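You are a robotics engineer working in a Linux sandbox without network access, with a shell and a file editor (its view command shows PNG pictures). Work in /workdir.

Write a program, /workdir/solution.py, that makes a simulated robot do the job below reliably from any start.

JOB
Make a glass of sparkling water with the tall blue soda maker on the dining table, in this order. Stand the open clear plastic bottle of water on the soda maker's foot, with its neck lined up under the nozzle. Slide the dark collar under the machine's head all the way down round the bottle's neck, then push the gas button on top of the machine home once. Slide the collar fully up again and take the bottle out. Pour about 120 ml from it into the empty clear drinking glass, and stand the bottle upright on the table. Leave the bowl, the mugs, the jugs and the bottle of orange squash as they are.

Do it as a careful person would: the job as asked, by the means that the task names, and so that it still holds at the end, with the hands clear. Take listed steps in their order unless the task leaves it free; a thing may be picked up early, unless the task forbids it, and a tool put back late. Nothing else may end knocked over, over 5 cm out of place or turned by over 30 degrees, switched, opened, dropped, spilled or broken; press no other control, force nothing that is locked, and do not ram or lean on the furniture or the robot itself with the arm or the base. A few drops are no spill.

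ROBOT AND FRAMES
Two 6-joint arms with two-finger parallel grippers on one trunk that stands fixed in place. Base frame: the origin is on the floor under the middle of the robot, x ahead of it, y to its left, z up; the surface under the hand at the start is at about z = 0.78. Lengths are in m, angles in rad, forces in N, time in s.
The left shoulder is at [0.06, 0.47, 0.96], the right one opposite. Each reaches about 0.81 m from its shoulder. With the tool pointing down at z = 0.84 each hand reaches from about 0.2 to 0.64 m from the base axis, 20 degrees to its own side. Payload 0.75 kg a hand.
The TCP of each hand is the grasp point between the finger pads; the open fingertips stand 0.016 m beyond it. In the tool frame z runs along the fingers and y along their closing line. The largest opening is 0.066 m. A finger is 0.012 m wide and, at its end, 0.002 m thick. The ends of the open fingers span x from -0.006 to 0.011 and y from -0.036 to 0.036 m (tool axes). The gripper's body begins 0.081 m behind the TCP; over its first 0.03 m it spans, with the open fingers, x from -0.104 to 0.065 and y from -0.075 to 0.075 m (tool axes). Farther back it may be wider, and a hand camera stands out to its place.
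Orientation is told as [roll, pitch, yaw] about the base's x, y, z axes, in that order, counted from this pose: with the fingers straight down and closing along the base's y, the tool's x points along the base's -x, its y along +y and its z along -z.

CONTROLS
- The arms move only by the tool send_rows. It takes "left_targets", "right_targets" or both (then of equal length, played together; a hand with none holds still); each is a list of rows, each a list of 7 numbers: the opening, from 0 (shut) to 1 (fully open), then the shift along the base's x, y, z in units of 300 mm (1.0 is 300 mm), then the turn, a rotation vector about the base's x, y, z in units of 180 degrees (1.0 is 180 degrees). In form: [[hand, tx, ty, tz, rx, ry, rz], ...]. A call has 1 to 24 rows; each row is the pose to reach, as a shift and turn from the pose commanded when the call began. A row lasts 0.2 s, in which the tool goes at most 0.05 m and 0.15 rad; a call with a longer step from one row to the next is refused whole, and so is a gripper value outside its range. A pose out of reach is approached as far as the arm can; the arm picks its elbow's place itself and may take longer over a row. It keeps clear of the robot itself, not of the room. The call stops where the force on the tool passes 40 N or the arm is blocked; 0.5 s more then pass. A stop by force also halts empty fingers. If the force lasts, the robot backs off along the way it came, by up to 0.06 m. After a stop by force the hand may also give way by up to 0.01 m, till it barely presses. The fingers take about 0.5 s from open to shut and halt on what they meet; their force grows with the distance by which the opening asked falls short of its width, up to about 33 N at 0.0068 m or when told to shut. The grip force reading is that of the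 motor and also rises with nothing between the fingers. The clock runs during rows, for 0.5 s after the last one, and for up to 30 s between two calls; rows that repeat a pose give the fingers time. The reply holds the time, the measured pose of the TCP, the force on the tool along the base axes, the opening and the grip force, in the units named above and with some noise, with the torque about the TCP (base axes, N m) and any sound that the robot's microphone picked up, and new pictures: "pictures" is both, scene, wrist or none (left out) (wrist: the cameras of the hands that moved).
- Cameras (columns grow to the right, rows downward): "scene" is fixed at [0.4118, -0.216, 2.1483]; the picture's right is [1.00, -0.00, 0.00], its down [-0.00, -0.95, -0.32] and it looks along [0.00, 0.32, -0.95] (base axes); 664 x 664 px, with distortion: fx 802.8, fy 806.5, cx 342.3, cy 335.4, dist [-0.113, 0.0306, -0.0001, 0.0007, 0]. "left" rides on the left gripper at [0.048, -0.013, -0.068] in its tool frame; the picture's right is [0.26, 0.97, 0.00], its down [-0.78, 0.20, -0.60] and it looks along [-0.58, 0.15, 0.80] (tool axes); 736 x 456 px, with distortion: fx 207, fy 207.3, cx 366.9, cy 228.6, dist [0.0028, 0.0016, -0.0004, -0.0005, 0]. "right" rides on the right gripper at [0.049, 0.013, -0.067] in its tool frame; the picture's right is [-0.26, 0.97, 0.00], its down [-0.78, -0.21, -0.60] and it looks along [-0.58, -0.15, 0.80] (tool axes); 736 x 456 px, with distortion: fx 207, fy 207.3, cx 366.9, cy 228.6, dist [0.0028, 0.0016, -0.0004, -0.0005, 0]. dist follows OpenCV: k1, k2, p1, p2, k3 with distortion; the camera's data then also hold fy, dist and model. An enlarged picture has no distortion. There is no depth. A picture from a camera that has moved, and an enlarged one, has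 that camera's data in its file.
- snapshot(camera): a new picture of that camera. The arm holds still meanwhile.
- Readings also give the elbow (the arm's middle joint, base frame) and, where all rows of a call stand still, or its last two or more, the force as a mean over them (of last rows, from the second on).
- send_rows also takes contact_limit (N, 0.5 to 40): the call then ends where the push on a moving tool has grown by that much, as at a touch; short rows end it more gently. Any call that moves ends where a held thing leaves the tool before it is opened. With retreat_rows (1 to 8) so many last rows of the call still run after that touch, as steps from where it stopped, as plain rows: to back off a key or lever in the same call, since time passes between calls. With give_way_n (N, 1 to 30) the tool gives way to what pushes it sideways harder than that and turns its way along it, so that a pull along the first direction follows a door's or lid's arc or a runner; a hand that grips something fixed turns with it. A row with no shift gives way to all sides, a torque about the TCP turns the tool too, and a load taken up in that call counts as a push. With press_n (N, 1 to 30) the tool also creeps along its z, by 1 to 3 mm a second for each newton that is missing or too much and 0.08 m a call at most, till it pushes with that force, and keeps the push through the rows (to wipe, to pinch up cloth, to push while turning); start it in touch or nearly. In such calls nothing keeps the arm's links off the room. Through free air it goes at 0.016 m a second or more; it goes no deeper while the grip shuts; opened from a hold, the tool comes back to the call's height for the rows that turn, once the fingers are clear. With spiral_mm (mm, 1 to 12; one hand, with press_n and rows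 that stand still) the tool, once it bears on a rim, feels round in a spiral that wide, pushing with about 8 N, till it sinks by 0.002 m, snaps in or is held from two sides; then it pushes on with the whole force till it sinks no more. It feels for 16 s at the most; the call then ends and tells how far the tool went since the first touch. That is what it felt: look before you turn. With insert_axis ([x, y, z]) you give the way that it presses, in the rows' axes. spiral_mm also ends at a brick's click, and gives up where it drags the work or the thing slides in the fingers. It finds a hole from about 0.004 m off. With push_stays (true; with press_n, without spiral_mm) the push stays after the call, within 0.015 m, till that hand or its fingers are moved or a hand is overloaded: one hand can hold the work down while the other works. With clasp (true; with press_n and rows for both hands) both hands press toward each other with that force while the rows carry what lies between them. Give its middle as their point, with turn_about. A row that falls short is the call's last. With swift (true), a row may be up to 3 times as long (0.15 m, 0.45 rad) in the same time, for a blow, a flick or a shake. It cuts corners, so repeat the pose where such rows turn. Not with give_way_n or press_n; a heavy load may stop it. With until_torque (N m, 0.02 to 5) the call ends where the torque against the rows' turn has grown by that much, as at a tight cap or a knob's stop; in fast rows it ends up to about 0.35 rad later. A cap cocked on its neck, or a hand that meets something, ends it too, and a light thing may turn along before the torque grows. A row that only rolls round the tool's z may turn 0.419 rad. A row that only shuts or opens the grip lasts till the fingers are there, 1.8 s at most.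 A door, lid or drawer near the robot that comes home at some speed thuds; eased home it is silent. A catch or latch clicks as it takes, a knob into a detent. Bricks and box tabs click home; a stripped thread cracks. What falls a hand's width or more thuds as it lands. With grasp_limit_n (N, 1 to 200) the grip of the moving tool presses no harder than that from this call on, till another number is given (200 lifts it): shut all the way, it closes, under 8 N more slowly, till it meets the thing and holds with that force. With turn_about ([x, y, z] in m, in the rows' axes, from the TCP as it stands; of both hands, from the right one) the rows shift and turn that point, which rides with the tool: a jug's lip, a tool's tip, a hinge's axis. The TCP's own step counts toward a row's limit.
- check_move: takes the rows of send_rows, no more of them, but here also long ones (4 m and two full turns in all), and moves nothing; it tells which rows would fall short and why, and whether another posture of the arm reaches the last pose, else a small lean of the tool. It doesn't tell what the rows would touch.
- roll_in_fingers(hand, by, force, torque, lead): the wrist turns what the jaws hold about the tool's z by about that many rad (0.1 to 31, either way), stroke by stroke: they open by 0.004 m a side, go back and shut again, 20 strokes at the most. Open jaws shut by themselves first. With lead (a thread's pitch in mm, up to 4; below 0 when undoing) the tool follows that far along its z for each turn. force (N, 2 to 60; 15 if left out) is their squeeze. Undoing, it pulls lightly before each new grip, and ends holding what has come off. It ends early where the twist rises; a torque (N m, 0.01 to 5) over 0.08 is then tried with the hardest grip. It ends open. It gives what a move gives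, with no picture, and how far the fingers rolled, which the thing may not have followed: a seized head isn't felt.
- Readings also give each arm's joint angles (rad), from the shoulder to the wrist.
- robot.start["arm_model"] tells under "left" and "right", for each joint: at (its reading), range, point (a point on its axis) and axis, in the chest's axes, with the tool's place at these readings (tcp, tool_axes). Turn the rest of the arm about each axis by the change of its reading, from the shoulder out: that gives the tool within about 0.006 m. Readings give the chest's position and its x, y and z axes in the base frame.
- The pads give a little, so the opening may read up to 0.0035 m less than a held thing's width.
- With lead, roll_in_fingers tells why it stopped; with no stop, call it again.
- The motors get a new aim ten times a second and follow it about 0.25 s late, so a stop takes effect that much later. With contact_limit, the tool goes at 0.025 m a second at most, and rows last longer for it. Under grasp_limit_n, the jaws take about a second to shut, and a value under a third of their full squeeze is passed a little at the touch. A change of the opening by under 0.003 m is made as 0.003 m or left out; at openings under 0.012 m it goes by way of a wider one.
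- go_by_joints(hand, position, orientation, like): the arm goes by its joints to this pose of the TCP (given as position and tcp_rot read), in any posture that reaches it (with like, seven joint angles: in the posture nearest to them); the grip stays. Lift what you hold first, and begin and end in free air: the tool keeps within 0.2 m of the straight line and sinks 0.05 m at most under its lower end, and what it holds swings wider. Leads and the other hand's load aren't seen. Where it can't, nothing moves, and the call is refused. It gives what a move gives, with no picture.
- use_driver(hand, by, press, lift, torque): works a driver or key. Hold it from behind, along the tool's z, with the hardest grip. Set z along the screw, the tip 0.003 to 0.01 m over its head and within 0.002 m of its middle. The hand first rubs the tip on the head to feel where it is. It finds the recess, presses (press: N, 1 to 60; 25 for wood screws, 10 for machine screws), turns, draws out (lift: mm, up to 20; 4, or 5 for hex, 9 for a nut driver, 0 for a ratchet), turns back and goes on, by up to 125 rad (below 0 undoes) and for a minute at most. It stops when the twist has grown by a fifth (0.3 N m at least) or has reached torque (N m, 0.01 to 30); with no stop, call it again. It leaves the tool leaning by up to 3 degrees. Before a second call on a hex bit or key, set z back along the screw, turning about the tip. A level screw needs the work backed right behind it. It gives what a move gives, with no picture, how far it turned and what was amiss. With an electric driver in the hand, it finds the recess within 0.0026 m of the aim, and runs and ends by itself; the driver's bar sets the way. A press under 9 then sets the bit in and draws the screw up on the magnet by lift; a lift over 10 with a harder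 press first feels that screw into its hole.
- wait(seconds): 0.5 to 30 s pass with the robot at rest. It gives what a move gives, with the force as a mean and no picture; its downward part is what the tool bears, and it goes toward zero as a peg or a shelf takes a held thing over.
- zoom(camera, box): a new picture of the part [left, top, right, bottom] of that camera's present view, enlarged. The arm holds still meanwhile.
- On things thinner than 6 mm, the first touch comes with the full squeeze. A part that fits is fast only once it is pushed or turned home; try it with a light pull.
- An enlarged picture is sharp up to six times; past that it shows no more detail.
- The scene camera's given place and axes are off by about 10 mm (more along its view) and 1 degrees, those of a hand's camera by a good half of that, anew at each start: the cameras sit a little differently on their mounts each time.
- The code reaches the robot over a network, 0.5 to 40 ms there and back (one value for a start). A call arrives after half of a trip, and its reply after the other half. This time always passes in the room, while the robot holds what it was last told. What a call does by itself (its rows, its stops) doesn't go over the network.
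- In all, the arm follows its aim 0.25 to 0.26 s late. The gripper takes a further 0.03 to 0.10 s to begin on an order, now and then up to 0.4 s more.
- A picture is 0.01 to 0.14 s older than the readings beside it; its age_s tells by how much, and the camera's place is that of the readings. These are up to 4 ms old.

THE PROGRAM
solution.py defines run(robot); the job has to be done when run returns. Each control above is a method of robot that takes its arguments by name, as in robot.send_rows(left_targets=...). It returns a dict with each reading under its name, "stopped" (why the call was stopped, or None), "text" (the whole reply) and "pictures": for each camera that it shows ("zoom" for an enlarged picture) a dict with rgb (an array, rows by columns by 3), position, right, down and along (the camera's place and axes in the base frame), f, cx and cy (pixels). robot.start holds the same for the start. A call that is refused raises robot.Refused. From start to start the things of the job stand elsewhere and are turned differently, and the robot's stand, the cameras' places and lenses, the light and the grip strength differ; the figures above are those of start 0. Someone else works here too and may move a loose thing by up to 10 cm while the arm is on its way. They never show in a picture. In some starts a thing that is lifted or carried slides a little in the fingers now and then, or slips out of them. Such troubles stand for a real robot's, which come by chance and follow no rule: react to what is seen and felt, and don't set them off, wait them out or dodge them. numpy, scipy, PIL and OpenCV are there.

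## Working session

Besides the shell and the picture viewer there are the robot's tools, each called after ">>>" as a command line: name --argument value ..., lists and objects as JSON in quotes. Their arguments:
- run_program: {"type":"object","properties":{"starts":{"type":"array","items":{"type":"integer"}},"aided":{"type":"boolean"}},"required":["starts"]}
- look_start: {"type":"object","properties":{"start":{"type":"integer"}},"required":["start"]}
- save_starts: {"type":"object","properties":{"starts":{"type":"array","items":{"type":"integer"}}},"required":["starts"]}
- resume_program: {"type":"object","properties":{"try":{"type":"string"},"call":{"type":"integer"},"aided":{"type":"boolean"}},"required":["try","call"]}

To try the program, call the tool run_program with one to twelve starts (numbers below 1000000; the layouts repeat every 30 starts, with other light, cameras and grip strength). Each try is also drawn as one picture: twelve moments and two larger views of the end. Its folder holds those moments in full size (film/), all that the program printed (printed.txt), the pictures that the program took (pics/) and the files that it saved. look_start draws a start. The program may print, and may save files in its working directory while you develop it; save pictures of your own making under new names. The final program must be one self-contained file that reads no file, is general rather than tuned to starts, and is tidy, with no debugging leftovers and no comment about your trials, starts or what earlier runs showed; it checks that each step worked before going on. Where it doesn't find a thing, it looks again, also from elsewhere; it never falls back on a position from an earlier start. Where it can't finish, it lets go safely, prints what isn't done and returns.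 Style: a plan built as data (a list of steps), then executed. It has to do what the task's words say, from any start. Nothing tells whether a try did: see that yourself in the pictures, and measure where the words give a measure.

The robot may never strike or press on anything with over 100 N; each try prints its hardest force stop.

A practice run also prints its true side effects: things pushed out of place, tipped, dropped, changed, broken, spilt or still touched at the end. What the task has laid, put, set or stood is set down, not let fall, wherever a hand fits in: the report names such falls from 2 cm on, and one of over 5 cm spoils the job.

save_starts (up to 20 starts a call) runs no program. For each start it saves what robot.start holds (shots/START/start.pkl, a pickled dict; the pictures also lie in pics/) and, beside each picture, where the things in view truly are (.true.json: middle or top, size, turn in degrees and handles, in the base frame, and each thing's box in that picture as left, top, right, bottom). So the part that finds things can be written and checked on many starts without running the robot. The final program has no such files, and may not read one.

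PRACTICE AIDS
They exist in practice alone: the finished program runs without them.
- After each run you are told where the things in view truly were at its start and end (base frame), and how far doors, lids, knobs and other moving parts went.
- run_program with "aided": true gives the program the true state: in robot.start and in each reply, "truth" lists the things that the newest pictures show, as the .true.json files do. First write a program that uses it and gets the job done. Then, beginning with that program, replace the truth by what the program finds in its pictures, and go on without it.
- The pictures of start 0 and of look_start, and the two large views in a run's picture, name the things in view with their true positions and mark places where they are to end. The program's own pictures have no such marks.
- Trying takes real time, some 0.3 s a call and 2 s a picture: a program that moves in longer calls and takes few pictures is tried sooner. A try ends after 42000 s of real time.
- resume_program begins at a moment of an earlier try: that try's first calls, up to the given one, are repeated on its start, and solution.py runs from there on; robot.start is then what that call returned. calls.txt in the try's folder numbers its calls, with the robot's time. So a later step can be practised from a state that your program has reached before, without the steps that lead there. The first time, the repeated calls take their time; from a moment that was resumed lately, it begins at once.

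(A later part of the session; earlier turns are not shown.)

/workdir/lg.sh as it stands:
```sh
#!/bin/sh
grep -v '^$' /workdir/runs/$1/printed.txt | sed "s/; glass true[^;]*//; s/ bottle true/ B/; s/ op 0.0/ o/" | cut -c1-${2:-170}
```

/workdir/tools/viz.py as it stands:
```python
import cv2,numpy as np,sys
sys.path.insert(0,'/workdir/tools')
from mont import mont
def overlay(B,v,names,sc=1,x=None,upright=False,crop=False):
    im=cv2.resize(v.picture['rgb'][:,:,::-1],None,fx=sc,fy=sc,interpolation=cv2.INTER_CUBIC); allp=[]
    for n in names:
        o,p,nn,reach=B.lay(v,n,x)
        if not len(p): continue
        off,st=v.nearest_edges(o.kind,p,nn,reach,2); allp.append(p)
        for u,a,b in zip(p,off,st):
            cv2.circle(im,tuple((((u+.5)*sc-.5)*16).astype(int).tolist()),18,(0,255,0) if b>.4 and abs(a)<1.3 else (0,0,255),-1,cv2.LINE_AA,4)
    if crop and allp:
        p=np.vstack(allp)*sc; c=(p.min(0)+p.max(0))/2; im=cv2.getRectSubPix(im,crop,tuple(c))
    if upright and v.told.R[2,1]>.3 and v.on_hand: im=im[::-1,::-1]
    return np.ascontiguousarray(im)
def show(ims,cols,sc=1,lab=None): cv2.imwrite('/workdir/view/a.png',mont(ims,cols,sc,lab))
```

```bash
cd /workdir; for s in 9 10; do echo == $s; ./lg.sh 025_start$s 220 | sed 's/; collar.*//' | grep -B3 "Try" | head -44; done
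```

```text
== 9
   65 look () -> 1.0 [0.66, 0.87] B [-112.0, -287.0, 114.0] tilt 0 err [-8.5, 0.9, -0.1]
66 t61 swing<rise<park<fetch<reach_neck<pick_up<pour [-347.3, -401.8, 336.4] F[4, 6, -3] pitch 5.1 roll 4.8 o661
67 t63 swing<rise<park<fetch<reach_neck<pick_up<pour [-282.0, -834.1, 339.8] F[-7, 6, -2] pitch 4.3 roll 4.4 o661
Trying to pour 120 ml into the glass: the bottle has slid in the fingers.
--
   109 look () -> 1.0 [0.71, 0.9] B [-111.0, -287.0, 114.0] tilt 0 err [-7.0, -1.3, -0.1]
110 t106 swing<rise<park<fetch<reach_neck<pick_up<pour [-348.0, -402.5, 334.1] F[2, 6, -5] pitch 5.4 roll 4.6 o655
111 t108 swing<rise<park<fetch<reach_neck<pick_up<pour [-278.1, -834.8, 339.3] F[-6, 4, -5] pitch 4.3 roll 4.1 o655
Trying to pour 120 ml into the glass: stopped in row 8 (right hand): the held thing left the tool; the commanded pose is now the measured one.
--
   193 look ('bottle',) -> 1.0 [0.8, 0.64] base [-246.2, 21.6, 45.2] held [5.0, -0.1, -5.2] [0.4, -0.3] lean [4.9, 26.1] B [-232.0, 67.0, 145.0] tilt 27 err [-3.4, 6.3, 1.3]
194 t197 tip_to<_t<pour [-224.9, 74.3, 248.1] F[-5, 11, 0] pitch 0.3 roll 2.2 o339
195 t200 move<pour [-227.5, 67.1, 247.6] F[11, -9, -16] pitch 0.7 roll 2.2 o339
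Trying to pour 120 ml into the glass: the bottle has slid in the fingers.
--
   275 look ('bottle',) -> 1.0 [0.81, 0.48] base [-247.6, -16.0, 73.3] held [1.1, -0.9, -5.0] [-1.5, -2.3] lean [9.7, 49.0] B [-224.0, 79.0, 128.0] tilt 60 err [-3.2, 2.3, 1.1]
276 t291 tip_to<_t<pour [-225.5, 75.1, 242.6] F[-6, 12, -1] pitch 2.4 roll 4.1 o339
277 t293 move<pour [-228.1, 68.2, 243.4] F[12, -10, -15] pitch 2.3 roll 3.5 o339
Trying to pour 120 ml into the glass: the bottle has slid in the fingers.
--
308 t321 set_grip<pick_up<pour [-202.4, 51.3, 216.3] F[-9, 4, 2] pitch 0.3 roll 2.1 o35
309 t323 move<pick_up<pour [-202.7, 51.8, 240.8] F[0, 1, -19] pitch 0.6 roll 1.8 o342
   310 look ('bottle',) -> 1.0 [0.79, 0.82] base [-208.6, 50.9, 22.3] held [0.3, -0.3, -5.8] [0.5, -0.9] lean [0.2, 1.0] B [-204.0, 49.0, 135.0] tilt 1 err [-4.1, 3.8, 1.3]
Trying to pour 120 ml into the glass: the bottle has slid in the fingers.
--
   376 look ('bottle',) -> 1.0 [0.81, 0.66] base [-249.7, -18.7, 73.8] held [-1.1, -0.5, -4.5] [-0.5, -1.5] lean [10.1, 49.3] B [-226.0, 77.0, 127.0] tilt 60 err [-2.9, 2.2, 1.3]
377 t396 tip_to<_t<pour [-223.4, 74.9, 241.8] F[-6, 11, -1] pitch 1.1 roll 3.3 o339
378 t399 move<pour [-223.4, 69.2, 242.3] F[10, -6, -12] pitch 1.3 roll 2.8 o339
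Trying to pour 120 ml into the glass: the bottle has slid in the fingers.
== 10
83 t79 move<glide<reach_neck<pick_up<pour [-204.3, -186.3, 215.1] F[-9, 12, 2] pitch 0.2 roll 3.0 o659
84 t80 move<glide<reach_neck<pick_up<pour [-189.6, -200.3, 219.2] F[-10, 12, 3] pitch 0.1 roll 3.2 o659
   85 look ('bottle',) -> 0.0 [0.25, 0.29] base [-189.8, -201.3, 0.1] B [-199.0, -199.0, 114.0] tilt 0 err [9.2, -2.3, 0.1]
Trying to pour 120 ml into the glass: the bottle is not where it was seen.
--
103 t98 move<glide<reach_neck<pick_up<pour [-209.4, -180.3, 217.0] F[-10, 12, 3] pitch -0.2 roll 3.6 o659
104 t99 move<glide<reach_neck<pick_up<pour [-196.8, -198.9, 217.7] F[-9, 13, 3] pitch 0.3 roll 3.3 o659
   105 look ('bottle',) -> 0.0 [0.05, 0.24] base [-197.6, -199.5, 0.1] B [-199.0, -199.0, 114.0] tilt 0 err [1.3, -0.4, 0.1]
Trying to pour 120 ml into the glass: the bottle is not where it was seen.
--
124 t119 move<glide<reach_neck<pick_up<pour [-209.8, -179.3, 217.7] F[-10, 12, 3] pitch 0.3 roll 3.4 o659
125 t120 move<glide<reach_neck<pick_up<pour [-200.5, -196.9, 218.3] F[-9, 13, 3] pitch 0.1 roll 3.7 o659
   126 look ('bottle',) -> 0.0 [0.1, 0.25] base [-199.8, -197.0, 0.1] B [-199.0, -199.0, 114.0] tilt 0 err [-0.8, 2.1, 0.1]
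Trying to pour 120 ml into the glass: the bottle is not where it was seen.
--
145 t140 move<glide<reach_neck<pick_up<pour [-207.8, -174.5, 217.1] F[-10, 12, 3] pitch -0.2 roll 3.6 o659
146 t141 move<glide<reach_neck<pick_up<pour [-195.8, -192.0, 217.4] F[-10, 12, 4] pitch -0.0 roll 3.5 o659
   147 look ('bottle',) -> 0.0 [0.35, 0.3] base [-196.1, -191.7, 0.1] B [-199.0, -199.0, 114.0] tilt 0 err [2.9, 7.3, 0.1]
Trying to pour 120 ml into the glass: the bottle is not where it was seen.
```

```bash
cd /workdir; ./lg.sh 025_start9 220 | sed 's/; collar.*//; s/lean.* B/B/; s/err.*//; s/F\[.*\] pitch/p/' | grep "held\|set_grip<pick\|left the tool\|Try\|move<pick_up\|let_go<set.*o6[0-9]*$" | grep -v "glide\|move<let" | cut -c1-150
```

```text
46 t41 set_grip<pick_up<fetch<reach_neck<pick_up<pour [-116.6, -285.8, 216.9] p 0.2 roll 1.9 o358
47 t43 move<pick_up<fetch<reach_neck<pick_up<pour [-116.6, -285.9, 237.0] p 0.7 roll 2.0 o342
   48 look ('bottle',) -> 1.0 [0.87, 0.87] base [-122.5, -290.4, 20.8] held [-1.7, -0.0, -6.6] [-0.3, -0.4] B [-117.0, -288.0, 131.0] tilt 1 
   50 look ('bottle',) -> 1.0 [0.87, 0.84] base [-119.0, -289.3, 7.3] held [-1.7, 0.0, -6.6] [-0.3, -0.6] B [-114.0, -288.0, 119.0] tilt 1 
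56 t51 set_grip<let_go<set_down<recover<fetch<reach_neck<pick_up<po [-112.2, -286.9, 217.9] p -0.8 roll 2.2 o661
Trying to pour 120 ml into the glass: the bottle has slid in the fingers.
99 t92 set_grip<pick_up<fetch<reach_neck<pick_up<pour [-109.4, -289.3, 216.7] p 0.3 roll 1.9 o35
100 t95 move<pick_up<fetch<reach_neck<pick_up<pour [-108.4, -290.3, 251.3] p -0.7 roll 1.8 o !! stopped in row 8 (right hand): the held thing left the
Trying to pour 120 ml into the glass: stopped in row 8 (right hand): the held thing left the tool; the commanded pose is now the measured one.
141 t135 set_grip<pick_up<fetch<reach_neck<pick_up<pour [-114.3, -290.1, 218.8] p -0.3 roll 2.1 o361
142 t136 move<pick_up<fetch<reach_neck<pick_up<pour [-114.2, -291.2, 238.3] p 0.1 roll 2.1 o361
   143 look ('bottle',) -> 1.0 [0.9, 0.79] base [-109.9, -288.9, 19.2] held [1.2, -0.1, -0.6] [0.4, -1.2] B [-111.0, -289.0, 132.0] tilt 0 
   146 look ('bottle',) -> 1.0 [0.91, 0.8] base [-161.7, -247.8, 25.9] held [1.3, 0.1, -1.2] [1.1, -1.5] B [-163.0, -245.0, 139.0] tilt 0 
   148 look ('bottle',) -> 1.0 [0.91, 0.82] base [-222.4, -198.8, 27.2] held [0.9, 0.1, -0.8] [0.3, -1.7] B [-219.0, -200.0, 141.0] tilt 1 
   150 look ('bottle',) -> 1.0 [0.92, 0.86] base [-219.8, -201.7, 9.0] held [1.7, 0.1, -1.0] [0.3, -1.9] B [-217.0, -203.0, 123.0] tilt 1 
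156 t150 set_grip<let_go<set_down<fetch<reach_neck<pick_up<pour [-214.5, -205.2, 220.1] p -0.2 roll 0.9 o658
180 t178 set_grip<pick_up<pour [-221.8, -202.2, 219.5] p 0.0 roll 2.1 o347
181 t179 move<pick_up<pour [-222.2, -203.1, 241.9] p 0.4 roll 2.1 o347
   182 look ('bottle',) -> 1.0 [0.65, 0.81] base [-229.8, -195.2, 22.9] held [-0.3, -0.2, -2.2] [0.5, 1.4] B [-220.0, -202.0, 136.0] tilt 0 
   183 locate ('glass',) -> 1.0 [0.96, 0.96, 0.96] held [-0.3, -0.2, -2.2] [0.5, 1.4] B [-220.0, -202.0, 136.0] tilt 0 
   186 look ('bottle',) -> 1.0 [1.0, 0.84] base [-227.5, -109.9, 22.9] held [-0.2, -0.3, -2.6] [0.7, 0.7] B [-230.0, -111.0, 135.0] tilt 2 
   188 look ('bottle',) -> 1.0 [0.93, 0.61] base [-235.7, -14.1, 21.3] held [0.1, -0.2, -2.9] [0.6, 0.4] B [-236.0, -18.0, 136.0] tilt 2 
   190 look ('bottle',) -> 1.0 [0.76, 0.81] base [-229.1, 75.1, 27.9] held [0.3, -0.2, -3.1] [0.6, 0.3] B [-235.0, 71.0, 137.0] tilt 2 
   193 look ('bottle',) -> 1.0 [0.8, 0.64] base [-246.2, 21.6, 45.2] held [5.0, -0.1, -5.2] [0.4, -0.3] B [-232.0, 67.0, 145.0] tilt 27 
Trying to pour 120 ml into the glass: the bottle has slid in the fingers.
   200 look ('bottle',) -> 1.0 [0.84, 0.79] base [-208.0, 47.7, 6.2] held [5.8, -0.3, -5.7] [0.2, -0.6] B [-207.0, 45.0, 120.0] tilt 2 
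206 t211 set_grip<let_go<set_down<recover [-206.3, 45.1, 223.6] p -1.6 roll 2.3 o658
230 t232 set_grip<pick_up<pour [-207.1, 48.0, 216.7] p 0.5 roll 2.1 o35
231 t233 move<pick_up<pour [-205.9, 48.5, 238.2] p 1.1 roll 2.5 o35
   232 look ('bottle',) -> 1.0 [0.85, 0.74] base [-209.6, 50.4, 21.6] held [-1.7, -0.6, -1.2] [0.1, -0.2] B [-204.0, 45.0, 135.0] tilt 0 
   233 locate ('glass',) -> 0.0 [0.52, 0.52, 0.13] held [-1.7, -0.6, -1.2] [0.1, -0.2] B [-204.0, 45.0, 135.0] tilt 0 
   236 look ('bottle',) -> 1.0 [0.9, 0.7] base [-183.2, -33.1, 30.5] held [-1.8, -0.4, -1.4] [0.2, -0.3] B [-184.0, -36.0, 142.0] tilt 1 
   238 look ('bottle',) -> 1.0 [0.84, 0.79] base [-165.7, -117.7, 21.2] held [-1.9, -0.6, -1.2] [0.2, 0.2] B [-167.0, -122.0, 136.0] tilt 0 
   239 locate ('glass',) -> 1.0 [0.96, 0.96, 0.96] held [-1.9, -0.6, -1.2] [0.2, 0.2] B [-167.0, -122.0, 136.0] tilt 1 
   242 look ('bottle',) -> 1.0 [0.89, 0.7] base [-199.2, -23.3, 22.0] held [-0.6, -0.5, -3.9] [0.4, -0.6] B [-202.0, -25.0, 134.0] tilt 2 
   244 look ('bottle',) -> 1.0 [0.76, 0.81] base [-233.2, 74.7, 23.1] held [-0.2, -0.2, -4.2] [0.4, -0.9] B [-234.0, 71.0, 134.0] tilt 1 
   247 look ('bottle',) -> 1.0 [0.82, 0.78] base [-247.2, 20.3, 46.6] held [-0.6, -0.1, -4.0] [0.3, -0.6] B [-230.0, 67.0, 148.0] tilt 28 
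   252 look ('bottle',) -> 1.0 [0.81, 0.69] base [-246.0, -11.2, 66.4] held [-0.3, -0.0, -3.9] [0.2, -1.0] B [-225.0, 68.0, 143.0] tilt 47 
   254 look ('bottle',) -> 1.0 [0.81, 0.67] base [-255.6, -17.4, 75.8] held [-0.6, -0.3, -3.5] [-0.0, -0.2] B [-227.0, 76.0, 130.0] tilt 61 
   255 look ('bottle',) -> 1.0 [0.81, 0.71] base [-253.7, -18.0, 74.6] held [0.0, -0.6, -2.8] [-0.5, -0.6] B [-227.0, 76.0, 130.0] tilt 61 
   265 look ('bottle',) -> 1.0 [0.81, 0.51] base [-251.3, -17.8, 76.7] held [-0.1, -0.8, -3.1] [-0.3, -0.9] B [-225.0, 78.0, 130.0] tilt 62 
   275 look ('bottle',) -> 1.0 [0.81, 0.48] base [-247.6, -16.0, 73.3] held [1.1, -0.9, -5.0] [-1.5, -2.3] B [-224.0, 79.0, 128.0] tilt 60 
Trying to pour 120 ml into the glass: the bottle has slid in the fingers.
   282 look ('bottle',) -> 1.0 [0.81, 0.75] base [-206.5, 49.5, 5.2] held [2.0, -0.8, -6.1] [-0.6, -3.3] B [-204.0, 49.0, 120.0] tilt 2 
288 t304 set_grip<let_go<set_down<recover [-202.5, 51.1, 219.7] p 0.6 roll 1.9 o658
308 t321 set_grip<pick_up<pour [-202.4, 51.3, 216.3] p 0.3 roll 2.1 o35
309 t323 move<pick_up<pour [-202.7, 51.8, 240.8] p 0.6 roll 1.8 o342
   310 look ('bottle',) -> 1.0 [0.79, 0.82] base [-208.6, 50.9, 22.3] held [0.3, -0.3, -5.8] [0.5, -0.9] B [-204.0, 49.0, 135.0] tilt 1 
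Trying to pour 120 ml into the glass: the bottle has slid in the fingers.
   312 look ('bottle',) -> 1.0 [0.81, 0.78] base [-210.2, 50.1, 5.0] held [0.7, -0.5, -7.1] [0.7, -1.3] B [-205.0, 50.0, 119.0] tilt 1 
318 t332 set_grip<let_go<set_down<recover [-203.5, 50.5, 220.8] p -1.3 roll 1.2 o655
343 t354 set_grip<pick_up<pour [-206.4, 49.2, 216.3] p 0.0 roll 2.1 o35
344 t355 move<pick_up<pour [-206.0, 49.6, 240.0] p 0.1 roll 2.0 o35
   345 look ('bottle',) -> 1.0 [0.8, 0.71] base [-208.5, 50.8, 23.6] held [-1.8, -0.4, -1.3] [0.1, 0.3] B [-203.0, 47.0, 138.0] tilt 1 
   346 locate ('glass',) -> 0.0 [0.46, 0.46, 0.15] held [-1.8, -0.4, -1.3] [0.1, 0.3] B [-203.0, 47.0, 139.0] tilt 1 
   348 look ('bottle',) -> 1.0 [0.93, 0.7] base [-184.3, -34.6, 26.9] held [-1.4, -0.4, -1.6] [0.1, 0.4] B [-184.0, -37.0, 139.0] tilt 1 
   350 look ('bottle',) -> 1.0 [0.88, 0.8] base [-157.9, -119.7, 26.0] held [-1.2, -0.5, -1.8] [-0.7, -0.5] B [-166.0, -123.0, 141.0] tilt 1 
   351 locate ('glass',) -> 1.0 [0.91, 0.91, 0.91] held [-1.2, -0.5, -1.8] [-0.7, -0.5] B [-166.0, -123.0, 141.0] tilt 1 
   354 look ('bottle',) -> 1.0 [0.89, 0.68] base [-196.4, -27.7, 27.4] held [-1.7, -0.7, -2.1] [0.3, -0.2] B [-197.0, -28.0, 139.0] tilt 1 
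   356 look ('bottle',) -> 1.0 [0.77, 0.74] base [-231.9, 75.1, 20.9] held [-2.0, -0.4, -1.8] [0.0, -0.1] B [-232.0, 72.0, 132.0] tilt 0 
   359 look ('bottle',) -> 1.0 [0.8, 0.72] base [-244.8, 18.1, 49.8] held [-2.0, -0.3, -1.5] [-0.1, 0.1] B [-228.0, 66.0, 150.0] tilt 29 
   364 look ('bottle',) -> 1.0 [0.83, 0.72] base [-249.9, -12.1, 67.8] held [-1.8, -0.4, -1.8] [-0.2, -0.1] B [-228.0, 66.0, 145.0] tilt 47 
   366 look ('bottle',) -> 1.0 [0.84, 0.71] base [-250.5, -16.7, 75.8] held [-2.2, -0.6, -1.3] [-0.2, 0.4] B [-223.0, 77.0, 130.0] tilt 61 
   367 look ('bottle',) -> 1.0 [0.83, 0.66] base [-247.2, -18.3, 77.1] held [-2.2, -0.5, -0.9] [0.2, -0.4] B [-223.0, 77.0, 130.0] tilt 61 
   376 look ('bottle',) -> 1.0 [0.81, 0.66] base [-249.7, -18.7, 73.8] held [-1.1, -0.5, -4.5] [-0.5, -1.5] B [-226.0, 77.0, 127.0] tilt 60 
Trying to pour 120 ml into the glass: the bottle has slid in the fingers.
   383 look ('bottle',) -> 1.0 [0.8, 0.74] base [-207.8, 51.9, 4.4] held [-0.0, -0.6, -5.5] [-0.3, -1.8] B [-204.0, 51.0, 119.0] tilt 2 
389 t410 set_grip<let_go<set_down<recover [-204.6, 52.2, 218.8] p -1.0 roll 1.3 o661
```

```bash
cd /workdir; python3 tools/rp.py 025_start10 2 1 82 85 102 105; grep -l "left the tool" runs/*/printed.txt; ./lg.sh 025_start10 220 | sed 's/; collar.*//' | sed -n 58,72p
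```

```text
runs/017_start17/printed.txt
runs/025_start9/printed.txt
63 t58 move<glide<let_go<set_down<fetch<reach_neck<pick_up<pour [-233.7, -258.2, 218.1] F[7, 13, -8] pitch -1.2 roll 2.7 o659
   64 look ('bottle',) -> 1.0 [0.86, 0.64] base [-198.0, -205.2, 0.2] B [-199.0, -199.0, 114.0] tilt 0 err [1.0, -6.1, 0.2]
65 t60 move<let_go<set_down<fetch<reach_neck<pick_up<pour [-289.2, -342.4, 218.2] F[7, 9, -8] pitch -0.6 roll 2.3 o659
66 t62 swing<rise<park<fetch<reach_neck<pick_up<pour [-321.7, -389.5, 332.6] F[1, 5, -11] pitch 5.1 roll 3.8 o659
67 t64 swing<rise<park<fetch<reach_neck<pick_up<pour [-215.4, -845.1, 337.9] F[0, 0, -1] pitch 4.8 roll 3.5 o659
   68 locate ('bottle',) -> 0.0 [0.24, 0.29, 0.22] base [-93.7, -325.1, 0.3] B [-199.0, -199.0, 114.0] tilt 0 err [105.3, -126.0, 0.3]
   70 locate ('bottle',) -> 0.0 [0.1, 0.1, 0.08] base [-93.7, -325.1, 0.3] B [-199.0, -199.0, 114.0] tilt 0 err [105.3, -126.0, 0.3]
   71 locate ('bottle',) -> 1.0 [0.79, 0.25, 0.3] base [-201.3, -207.3, 0.1] B [-199.0, -199.0, 114.0] tilt 0 err [-2.3, -8.2, 0.1]
72 t66 swing<rise<go<reach_neck<pick_up<pour [-216.2, 437.6, 340.9] F[0, 1, 0] pitch 4.3 roll 4.5 o659
73 t69 swing<rise<go<reach_neck<pick_up<pour [-323.7, -17.8, 342.4] F[-2, 6, -1] pitch 4.1 roll 4.2 o659
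74 t71 move<go<reach_neck<pick_up<pour [-291.6, -74.7, 215.2] F[-6, 10, 6] pitch 0.4 roll 3.3 o659
75 t72 move<settle<reach_neck<pick_up<pour [-286.8, -72.4, 217.2] F[-1, 0, -7] pitch -0.0 roll 2.7 o659
   76 locate ('bottle',) -> 1.0 [0.79, 0.79, 0.79] base [-201.6, -207.2, 0.1] B [-199.0, -199.0, 114.0] tilt 0 err [-2.6, -8.2, 0.1]
   77 look ('bottle',) -> 1.0 [1.0, 0.51] base [-193.6, -211.9, 0.0] B [-199.0, -199.0, 114.0] tilt 0 err [5.3, -12.9, 0.0]
78 t75 move<settle<reach_neck<pick_up<pour [-233.4, -152.2, 217.9] F[-8, 11, 4] pitch 0.2 roll 2.7 o659Traceback (most recent call last):
  File "/workdir/tools/rp.py", line 27, in <module>
    v,B,l=R.get(int(n)); names=[t for t in l['tag'] if t in B.home]
          ~~~~~^^^^^^^^
  File "/workdir/tools/rp.py", line 14, in get
    if isinstance(l,int): l=[v for v in s.views if v['n']==l][0]
                            ~~~~~~~~~~~~~~~~~~~~~~~~~~~~~~~~~^^^
IndexError: list index out of range
```

```bash
cd /workdir; ./lg.sh 025_start10 220 | sed 's/; collar.*//' | sed -n 72,84p;  python3 tools/rp.py 025_start10 2 1 77 80 85 105
```

```text
78 t75 move<settle<reach_neck<pick_up<pour [-233.4, -152.2, 217.9] F[-8, 11, 4] pitch 0.2 roll 2.7 o659
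79 t76 move<settle<reach_neck<pick_up<pour [-232.1, -153.2, 218.6] F[-9, 10, 2] pitch 0.1 roll 2.8 o659
   80 locate ('bottle',) -> 1.0 [0.81, 0.81, 0.81] base [-195.4, -210.0, 0.0] B [-199.0, -199.0, 114.0] tilt 0 err [3.6, -11.0, 0.0]
   81 look ('bottle',) -> 1.0 [0.8, 0.51] base [-189.8, -201.3, 0.1] B [-199.0, -199.0, 114.0] tilt 0 err [9.2, -2.3, 0.1]
82 t78 move<glide<reach_neck<pick_up<pour [-219.4, -171.1, 212.7] F[-10, 12, 2] pitch -0.0 roll 3.1 o659
83 t79 move<glide<reach_neck<pick_up<pour [-204.3, -186.3, 215.1] F[-9, 12, 2] pitch 0.2 roll 3.0 o659
84 t80 move<glide<reach_neck<pick_up<pour [-189.6, -200.3, 219.2] F[-10, 12, 3] pitch 0.1 roll 3.2 o659
   85 look ('bottle',) -> 0.0 [0.25, 0.29] base [-189.8, -201.3, 0.1] B [-199.0, -199.0, 114.0] tilt 0 err [9.2, -2.3, 0.1]
Trying to pour 120 ml into the glass: the bottle is not where it was seen.
86 t82 move<recover [-278.5, -67.8, 217.7] F[7, -11, -8] pitch -0.0 roll 3.2 o659
87 t84 swing<rise<recover [-311.8, -18.4, 331.7] F[3, -2, -12] pitch 5.5 roll 3.0 o659
88 t85 swing<rise<recover [-203.9, 104.2, 331.9] F[3, -3, -11] pitch 5.6 roll 3.1 o659
   90 look () -> 1.0 [0.65, 0.81] B [-199.0, -199.0, 114.0] tilt 0 err [3.2, 5.1, 0.2]
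```

View /workdir/view/a.png

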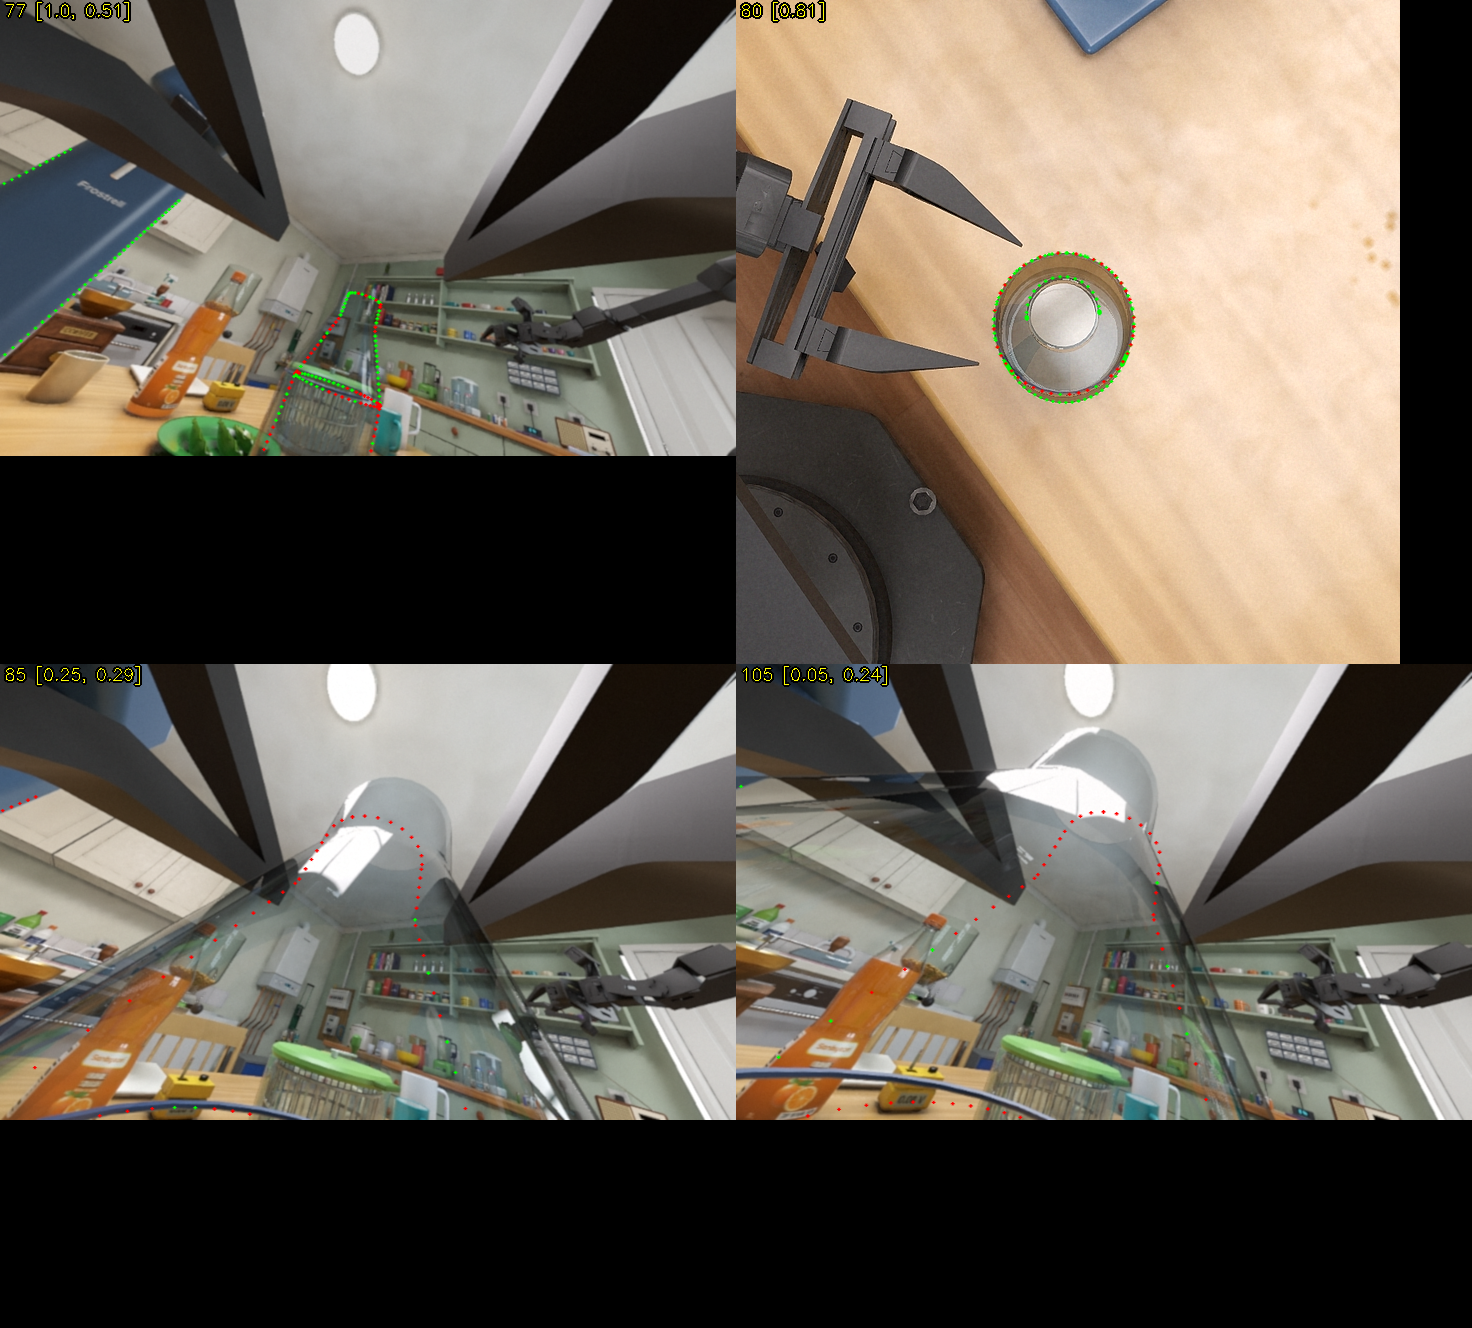

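```bash
cd /workdir; ls; ls parts tools; wc -l parts/*; cat build.sh; cat parts/a_geom.py
```

```text
__pycache__
build.sh
lg.sh
parts
parts_017
pics
runs
shots
solution.py
start0
tools
view
parts:
a_geom.py
b_vision.py
c_arm.py
d_eyes.py
dev0.py
dev_after.py
dev_log.py
dev_pour.py
e_job.py
f_pour.py
test1.py
z_plan.py

tools:
bfit.py
bundle.py
ffit.py
fric.py
g.pkl
g2.pkl
geo.py
kin.py
last.py
mfit.py
mfit2.log
mfit2.py
mock.py
mont.py
raw.py
reach.py
rp.py
sum_loc.py
summ.py
t_aim.py
t_all.py
t_cal.py
t_cb.py
t_crop.py
t_f.py
t_false.py
t_far.py
t_fill.py
t_fric.py
t_g.py
t_gf.py
t_gs.py
t_held.py
t_lag.py
t_loc.py
t_lv.py
t_man.py
t_prof.py
t_pv.py
t_raw.py
t_scene.py
t_seat.py
t_shape.py
t_slid.py
t_sweep.py
t_tau.py
t_vol.py
t_wall.py
t_zoom.py
t_zsweep.py
up.py
viz.py
  332 parts/a_geom.py
  256 parts/b_vision.py
  207 parts/c_arm.py
  103 parts/d_eyes.py
   91 parts/dev0.py
   12 parts/dev_after.py
   88 parts/dev_log.py
   17 parts/dev_pour.py
  354 parts/e_job.py
   94 parts/f_pour.py
  119 parts/test1.py
   39 parts/z_plan.py
 1712 total
#!/bin/sh
cd /workdir/parts
cat a_geom.py b_vision.py c_arm.py d_eyes.py e_job.py f_pour.py z_plan.py "$@" > ../solution.py
python3 -m py_compile ../solution.py
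"""Makes a glass of sparkling water with the soda maker, using the left arm.

Models of the fingers, the soda maker, the bottle and the glass are fitted to
edges in the pictures. One Kalman filter holds their places together with the
errors of the cameras and of the arm's readings. PLAN, at the end, lists the
steps. Lengths are in m, angles in rad, volumes in ml.
"""
from collections import namedtuple

import cv2
import numpy as np
from scipy.spatial import ConvexHull
from scipy.spatial.transform import Rotation

UP = np.array([0.0, 0.0, 1.0])
TABLE = 0.78
FINGERS_DOWN = np.diag([-1.0, 1.0, -1.0])
deg = np.radians

# The soda maker: origin on the table under the nozzle, x towards its back.
Box = namedtuple("Box", "low high round")
FOOT = Box((-0.08, -0.065, 0.0), (0.1504, 0.065, 0.015), 0.0072)
COLUMN = Box((0.0643, -0.0532, 0.01), (0.1463, 0.0532, 0.40), 0.0264)
HEAD = Box((-0.0402, -0.0502, 0.353), (0.1457, 0.0502, 0.452), 0.0177)
TAB = Box((-0.064, -0.0175, 0.339), (-0.027, 0.0175, 0.344), 0.002)
TAB_GRIP = np.array([-0.062, 0.0, 0.3415])
COLLAR_RADIUS, COLLAR_FOOT, COLLAR_TRAVEL = 0.0295, 0.328, 0.095
NOZZLE_RADIUS, NOZZLE_TIP = 0.003, 0.2565
BUTTON, BUTTON_RADIUS = np.array([0.02, 0.0, 0.459]), 0.0177
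DISPLAY_HALF_WIDTH, DISPLAY_LOW, DISPLAY_HIGH = 0.0253, 0.3975, 0.414

# Turned shapes, as (radius, height) from the base up. The bottle's origin is
# the point in its neck that the fingers close on.
NECK = 0.218
BOTTLE = ((0.0383, -NECK), (0.0383, 0.150 - NECK), (0.0185, 0.204 - NECK), (0.0181, 0.228 - NECK))
BOTTLE_RING = (0.0384, 0.150 - NECK)
GLASS = ((0.0285, 0.0), (0.035, 0.095))
GLASS_INSIDE = ((0.0266, 0.004), (0.0328, 0.095))

# Edges of a finger in tool axes (y counted outwards from its pad), each with
# the side on which the air lies.
FINGER_EDGES = (
    ((0.0001, -0.0002, 0.0157), (-0.0178, 0.0046, -0.035), (0, -1, 0)),
    ((0.0001, -0.0002, 0.0157), (0.0075, -0.0001, 0.0159), (0, -1, 0)),
    ((0.00996, 0.0022, 0.015), (0.01545, 0.0137, -0.012), (1, 0, 0)),
)
FINGER_HULL = ConvexHull([(-0.001, -0.001, 0.017), (0.009, -0.001, 0.017), (0.011, 0.003, 0.016),
                          (0.022, 0.034, -0.035), (-0.036, 0.005, -0.085), (-0.036, 0.045, -0.085),
                          (0.026, 0.005, -0.085), (0.027, 0.045, -0.085)]).equations
FINGERTIP = np.array([0.0075, 0.0, 0.016])  # the corner that pushes the button
RAIL = Box((-0.03, -0.1, -0.1), (0.0, 0.1, -0.052), 0.0)
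WRIST = Box((-0.06, -0.055, -0.3), (0.075, 0.055, -0.052), 0.0)


class Failed(Exception):
    """A step could not be done."""


# ---------------------------------------------------------------- geometry

def turn(vector):
    return cv2.Rodrigues(np.asarray(vector, float))[0]


def turn_between(a, b):
    """Rotation vector, in base axes, that takes orientation a to b."""
    return Rotation.from_matrix(b @ a.T).as_rotvec()


def unit(v):
    return v / (np.linalg.norm(v, axis=-1, keepdims=True) + 1e-12)


def flat(v):
    """Length over the table."""
    return np.hypot(v[..., 0], v[..., 1])


def gap_to(box, points):
    """Distance over the table from points to a box."""
    return flat(points - np.clip(points, box.low, box.high))


def squared_up(axes):
    u, _, vt = np.linalg.svd(np.array(axes, float).T)
    return u @ vt


def direction(heading):
    return np.array([np.cos(heading), np.sin(heading), 0.0])


def heading_of(v):
    return np.arctan2(v[1], v[0])


def attitude(heading, pitch=0.0, roll=0.0):
    """Tool axes for fingers along a heading, pitched down from level.

    With no roll the camera is underneath and the fingers close sideways.
    """
    return (turn(heading * UP) @ turn([0, pitch - np.pi / 2, 0])
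            @ FINGERS_DOWN @ turn(roll * UP))


class Pose(namedtuple("Pose", "p R")):
    """A place and axes."""

    def __matmul__(self, other):
        return Pose(self.p + self.R @ other.p, self.R @ other.R)

    def inverse(self):
        return Pose(-self.R.T @ self.p, self.R.T)

    def place(self, points):
        return np.asarray(points) @ self.R.T + self.p

    def nudged(self, twist):
        return Pose(self.p + twist[:3], turn(twist[3:]) @ self.R)

    def shifted(self, shift):
        return Pose(self.p + shift, self.R)

    def twist_to(self, other):
        return np.r_[other.p - self.p, turn_between(self.R, other.R)]


def standing(x, y, height=0.0):
    return Pose(np.array([x, y, TABLE + height]), np.eye(3))


def tool_reading(reply, side):
    axes = Rotation.from_euler("xyz", reply[f"{side}_tcp_rot"]).as_matrix()
    return Pose(np.array(reply[f"{side}_position"], float), axes @ FINGERS_DOWN)


# Ways to reach a pose: the joints that move, and the weight of each part of the miss.
Mode = namedtuple("Mode", "joints weights")
FREELY = Mode((1, 1, 1, 1, 1, 1), (1, 1, 1, 0.3, 0.3, 0.3))
IN_PLANE = Mode((1, 1, 1, 0, 1, 1), (1, 1, 1, 0.3, 0.3, 0))  # no forearm roll, any heading
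BY_FOREARM = Mode((1, 0, 1, 0, 1, 0), (1, 1, 1, 0, 0, 0))    # the shoulder rests, any pitch


class Linkage:
    """Kinematics of an arm, over its six moving joints."""

    def __init__(self, start, side):
        self.side, self.outwards, model = side, {"left": 1, "right": -1}[side], start["arm_model"][side]
        chest = Pose(np.array(start["chest position"]), squared_up(start["chest axes"]))
        self.moving = np.flatnonzero(np.ptp(model["range"], axis=1) > 0)
        self.rest = np.array(model["at"])[self.moving]
        self.limits = np.array(model["range"])[self.moving]
        self.points = chest.place(model["point"])[self.moving]
        self.axes = unit(np.array(model["axis"])[self.moving]) @ chest.R.T
        self.tool = chest @ Pose(np.array(model["tcp"]), squared_up(model["tool_axes"]))
        self.shoulder = self.points[1]

    def joints(self, reply):
        return np.array(reply[f"{self.side}_joint angles"])[self.moving]

    def forward(self, q):
        """The tool's pose and its Jacobian."""
        link, points, axes = Pose(np.zeros(3), np.eye(3)), [], []
        for point, axis, angle in zip(self.points, self.axes, q - self.rest):
            points.append(link.place(point))
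            axes.append(link.R @ axis)
            swing = turn(axis * angle)
            link = link @ Pose(point - swing @ point, swing)
        tool = link @ self.tool
        return tool, np.vstack([np.cross(axes, tool.p - points).T, np.transpose(axes)])

    def solve(self, goal, q, mode=FREELY):
        """Joint angles near q for a pose, and how far they miss it."""
        weights = np.array(mode.weights)
        for _ in range(80):
            tool, jacobian = self.forward(q)
            if mode is IN_PLANE:
                veer = heading_of(tool.R[:, 2]) - heading_of(goal.R[:, 2])
                goal = Pose(goal.p, turn(veer * UP) @ goal.R)
            miss, jacobian = tool.twist_to(goal) * weights, jacobian * np.outer(weights, mode.joints)
            if np.linalg.norm(miss) < 1e-4:
                break
            step = jacobian.T @ np.linalg.solve(jacobian @ jacobian.T + 2e-4 * np.eye(6), miss)
            q = np.clip(q + step / max(1.0, np.abs(step).max() / 0.3), *self.limits.T)
        return q, np.linalg.norm(miss)

    def heading_to(self, point):
        return heading_of(point - self.shoulder)

    def reach_to(self, points):
        return flat(points - self.shoulder)


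# ---------------------------------------------------------------- outlines

class Outline(namedtuple("Outline", "points along outward kind")):
    """Points on the edges that a thing shows, and what kind of edge each is."""

    def only(self, keep):
        return Outline(*(part[keep] for part in self))


def joined(outlines):
    return Outline(*map(np.concatenate, zip(*outlines)))


def line(a, b, outward, kind, spacing):
    a, b = np.asarray(a, float), np.asarray(b, float)
    n = max(2, int(np.linalg.norm(b - a) / spacing))
    points = a + np.outer((np.arange(n) + 0.5) / n, b - a)
    return Outline(points, np.tile(unit(b - a), (n, 1)),
                   np.tile(np.asarray(outward, float), (n, 1)), np.full(n, kind))


def circle(radius, height, kind, lean=0.0, count=48):
    angles = np.arange(count) * 2 * np.pi / count
    radial = np.c_[np.cos(angles), np.sin(angles), np.zeros(count)]
    return Outline(radius * radial + height * UP, np.cross(UP, radial),
                   radial + lean * UP, np.full(count, kind))


def box_outline(box, eye, kind, spacing):
    low, high = np.add(box.low, box.round), np.subtract(box.high, box.round)
    edges = []
    for a, b, c in ((0, 1, 2), (1, 2, 0), (2, 0, 1)):
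        for side_b, side_c in ((-1, -1), (-1, 1), (1, -1), (1, 1)):
            start = low.copy()
            start[b], start[c] = (high if side_b > 0 else low)[b], (high if side_c > 0 else low)[c]
            end = start.copy()
            end[a] = high[a]
            sight = (eye - start)[[b, c]]
            spread = np.arccos(min(1.0, box.round / np.linalg.norm(sight)))
            for angle in heading_of(sight) + spread * np.array([-1, 1]):
                normal = np.zeros(3)
                normal[b], normal[c] = np.cos(angle), np.sin(angle)
                if normal[b] * side_b >= 0 and normal[c] * side_c >= 0:
                    bulge = box.round * normal
                    edges.append(line(start + bulge, end + bulge, normal, kind, spacing))
    return joined(edges)


def flank_outline(profile, eye, kind, spacing):
    """The straight side edges of a turned shape."""
    edges = [circle(0, 0, kind).only(slice(0))]
    for (r0, z0), (r1, z1) in zip(profile, profile[1:]):
        reach = (r0 + (r1 - r0) / (z1 - z0) * (eye[2] - z0)) / np.hypot(eye[0], eye[1])
        if abs(reach) < 1:
            for side in (-1, 1):
                radial = direction(heading_of(eye) + side * np.arccos(reach))
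                edges.append(line(r0 * radial + z0 * UP, r1 * radial + z1 * UP, radial, kind, spacing))
    return joined(edges)


def turned_outline(profile, eye, kind, spacing):
    """Side edges, and the arcs where a face seen meets a face turned away."""
    edges = [flank_outline(profile, eye, kind, spacing)]
    corners = np.array([(0, profile[0][1]), *profile, (0, profile[-1][1])])
    runs = unit(np.diff(corners, axis=0))
    for (radius, height), below, above in zip(profile, runs, runs[1:]):
        if below[0] * above[1] - below[1] * above[0] > 0:
            lean = -(below[0] + above[0]) / (below[1] + above[1])
            arc = circle(radius, height, kind, lean, int(2 * np.pi * radius / spacing))
            sight = eye - arc.points
            out, up = (sight[:, :2] * arc.outward[:, :2]).sum(1), sight[:, 2]
            edges.append(arc.only((out * below[1] - up * below[0]) * (out * above[1] - up * above[0]) < 0))
    return joined(edges)


def crosses(planes, points, eye, reach=1.0):
    """Whether the sight lines meet a convex body, up to reach times the points' distance."""
    start, rate = planes[:, :3] @ eye + planes[:, 3], (points - eye) @ planes[:, :3].T + 1e-12
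    enter = np.where(rate < 0, -start / rate, 0).max(1)
    leave = np.where(rate > 0, -start / rate, reach).min(1)
    return np.maximum(enter, 0) < np.minimum(leave, reach)


def box_planes(box):
    margin = 0.25 * box.round
    return np.r_[np.c_[-np.eye(3), np.add(box.low, margin)], np.c_[np.eye(3), np.subtract(margin, box.high)]]


def behind_fingers(points, eye, opening):
    """Whether the gripper hides these points; all is given in tool axes."""
    pad = np.array([0, opening / 2, 0])
    hidden = [crosses(FINGER_HULL, points * mirror - pad, eye * mirror - pad) for mirror in ((1, 1, 1), (1, -1, 1))]
    return np.any(hidden, axis=0) | crosses(box_planes(RAIL), points, eye)


def machine_outline(eye):
    body, edges = (FOOT, COLUMN, HEAD), []
    for box in body:
        edge = box_outline(box, eye, "blue", 0.006)
        covered = [crosses(box_planes(other), edge.points, eye, 9.0) for other in body if other is not box]
        edges.append(edge.only(~np.any(covered, axis=0)))
    if eye[2] > BUTTON[2] + 0.05:
        rim = circle(BUTTON_RADIUS, 0.0, "pale", count=24)
        rim = rim._replace(points=rim.points + BUTTON)
        edges.append(rim.only(rim.outward @ (eye - BUTTON) < 0))
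    if (HEAD.low[0] - eye[0]) > 0.3 * np.linalg.norm(eye - (HEAD.low[0], 0, DISPLAY_LOW)):
        x, y = HEAD.low[0], DISPLAY_HALF_WIDTH
        for side, z in ((-1, DISPLAY_LOW), (1, DISPLAY_HIGH)):
            edges.append(line((x, -y, z), (x, y, z), side * UP, "pale", 0.005))
            edges.append(line((x, side * y, DISPLAY_LOW), (x, side * y, DISPLAY_HIGH), (0, side, 0), "pale", 0.005))
    return joined(edges)


def collar_outline(eye):
    nozzle = ((NOZZLE_RADIUS, NOZZLE_TIP), (NOZZLE_RADIUS, COLLAR_FOOT - 0.02))
    tab = box_outline(TAB, eye, "dark", 0.002)
    return joined([tab.only(tab.points[:, 0] < -COLLAR_RADIUS - 0.003),
                   flank_outline(nozzle, eye, "any", 0.005)])


def bottle_outline(eye):
    """From the side, glancing light makes the bottle's wall seem thinner than from above."""
    swell = (0.0011 * (eye[2] > 0.5), 0)
    return joined([turned_outline(np.add(BOTTLE, swell), eye, "clear", 0.004),
                   circle(*np.add(BOTTLE_RING, swell), "ring")])


def glass_outline(eye):
    rim = circle(GLASS[-1][0] - 0.0012, GLASS[-1][1], "rim", count=96)
    return joined([flank_outline(GLASS, eye, "faint", 0.004), rim])


def fingers_outline(opening):
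    edges = []
    for side in (-1, 1):
        mirror, pad = np.array([1, side, 1]), np.array([0, side * opening / 2, 0])
        edges += [line(mirror * a + pad, mirror * b + pad, mirror * air, "dark", 0.002)
                  for a, b, air in FINGER_EDGES]
    return joined(edges)
```

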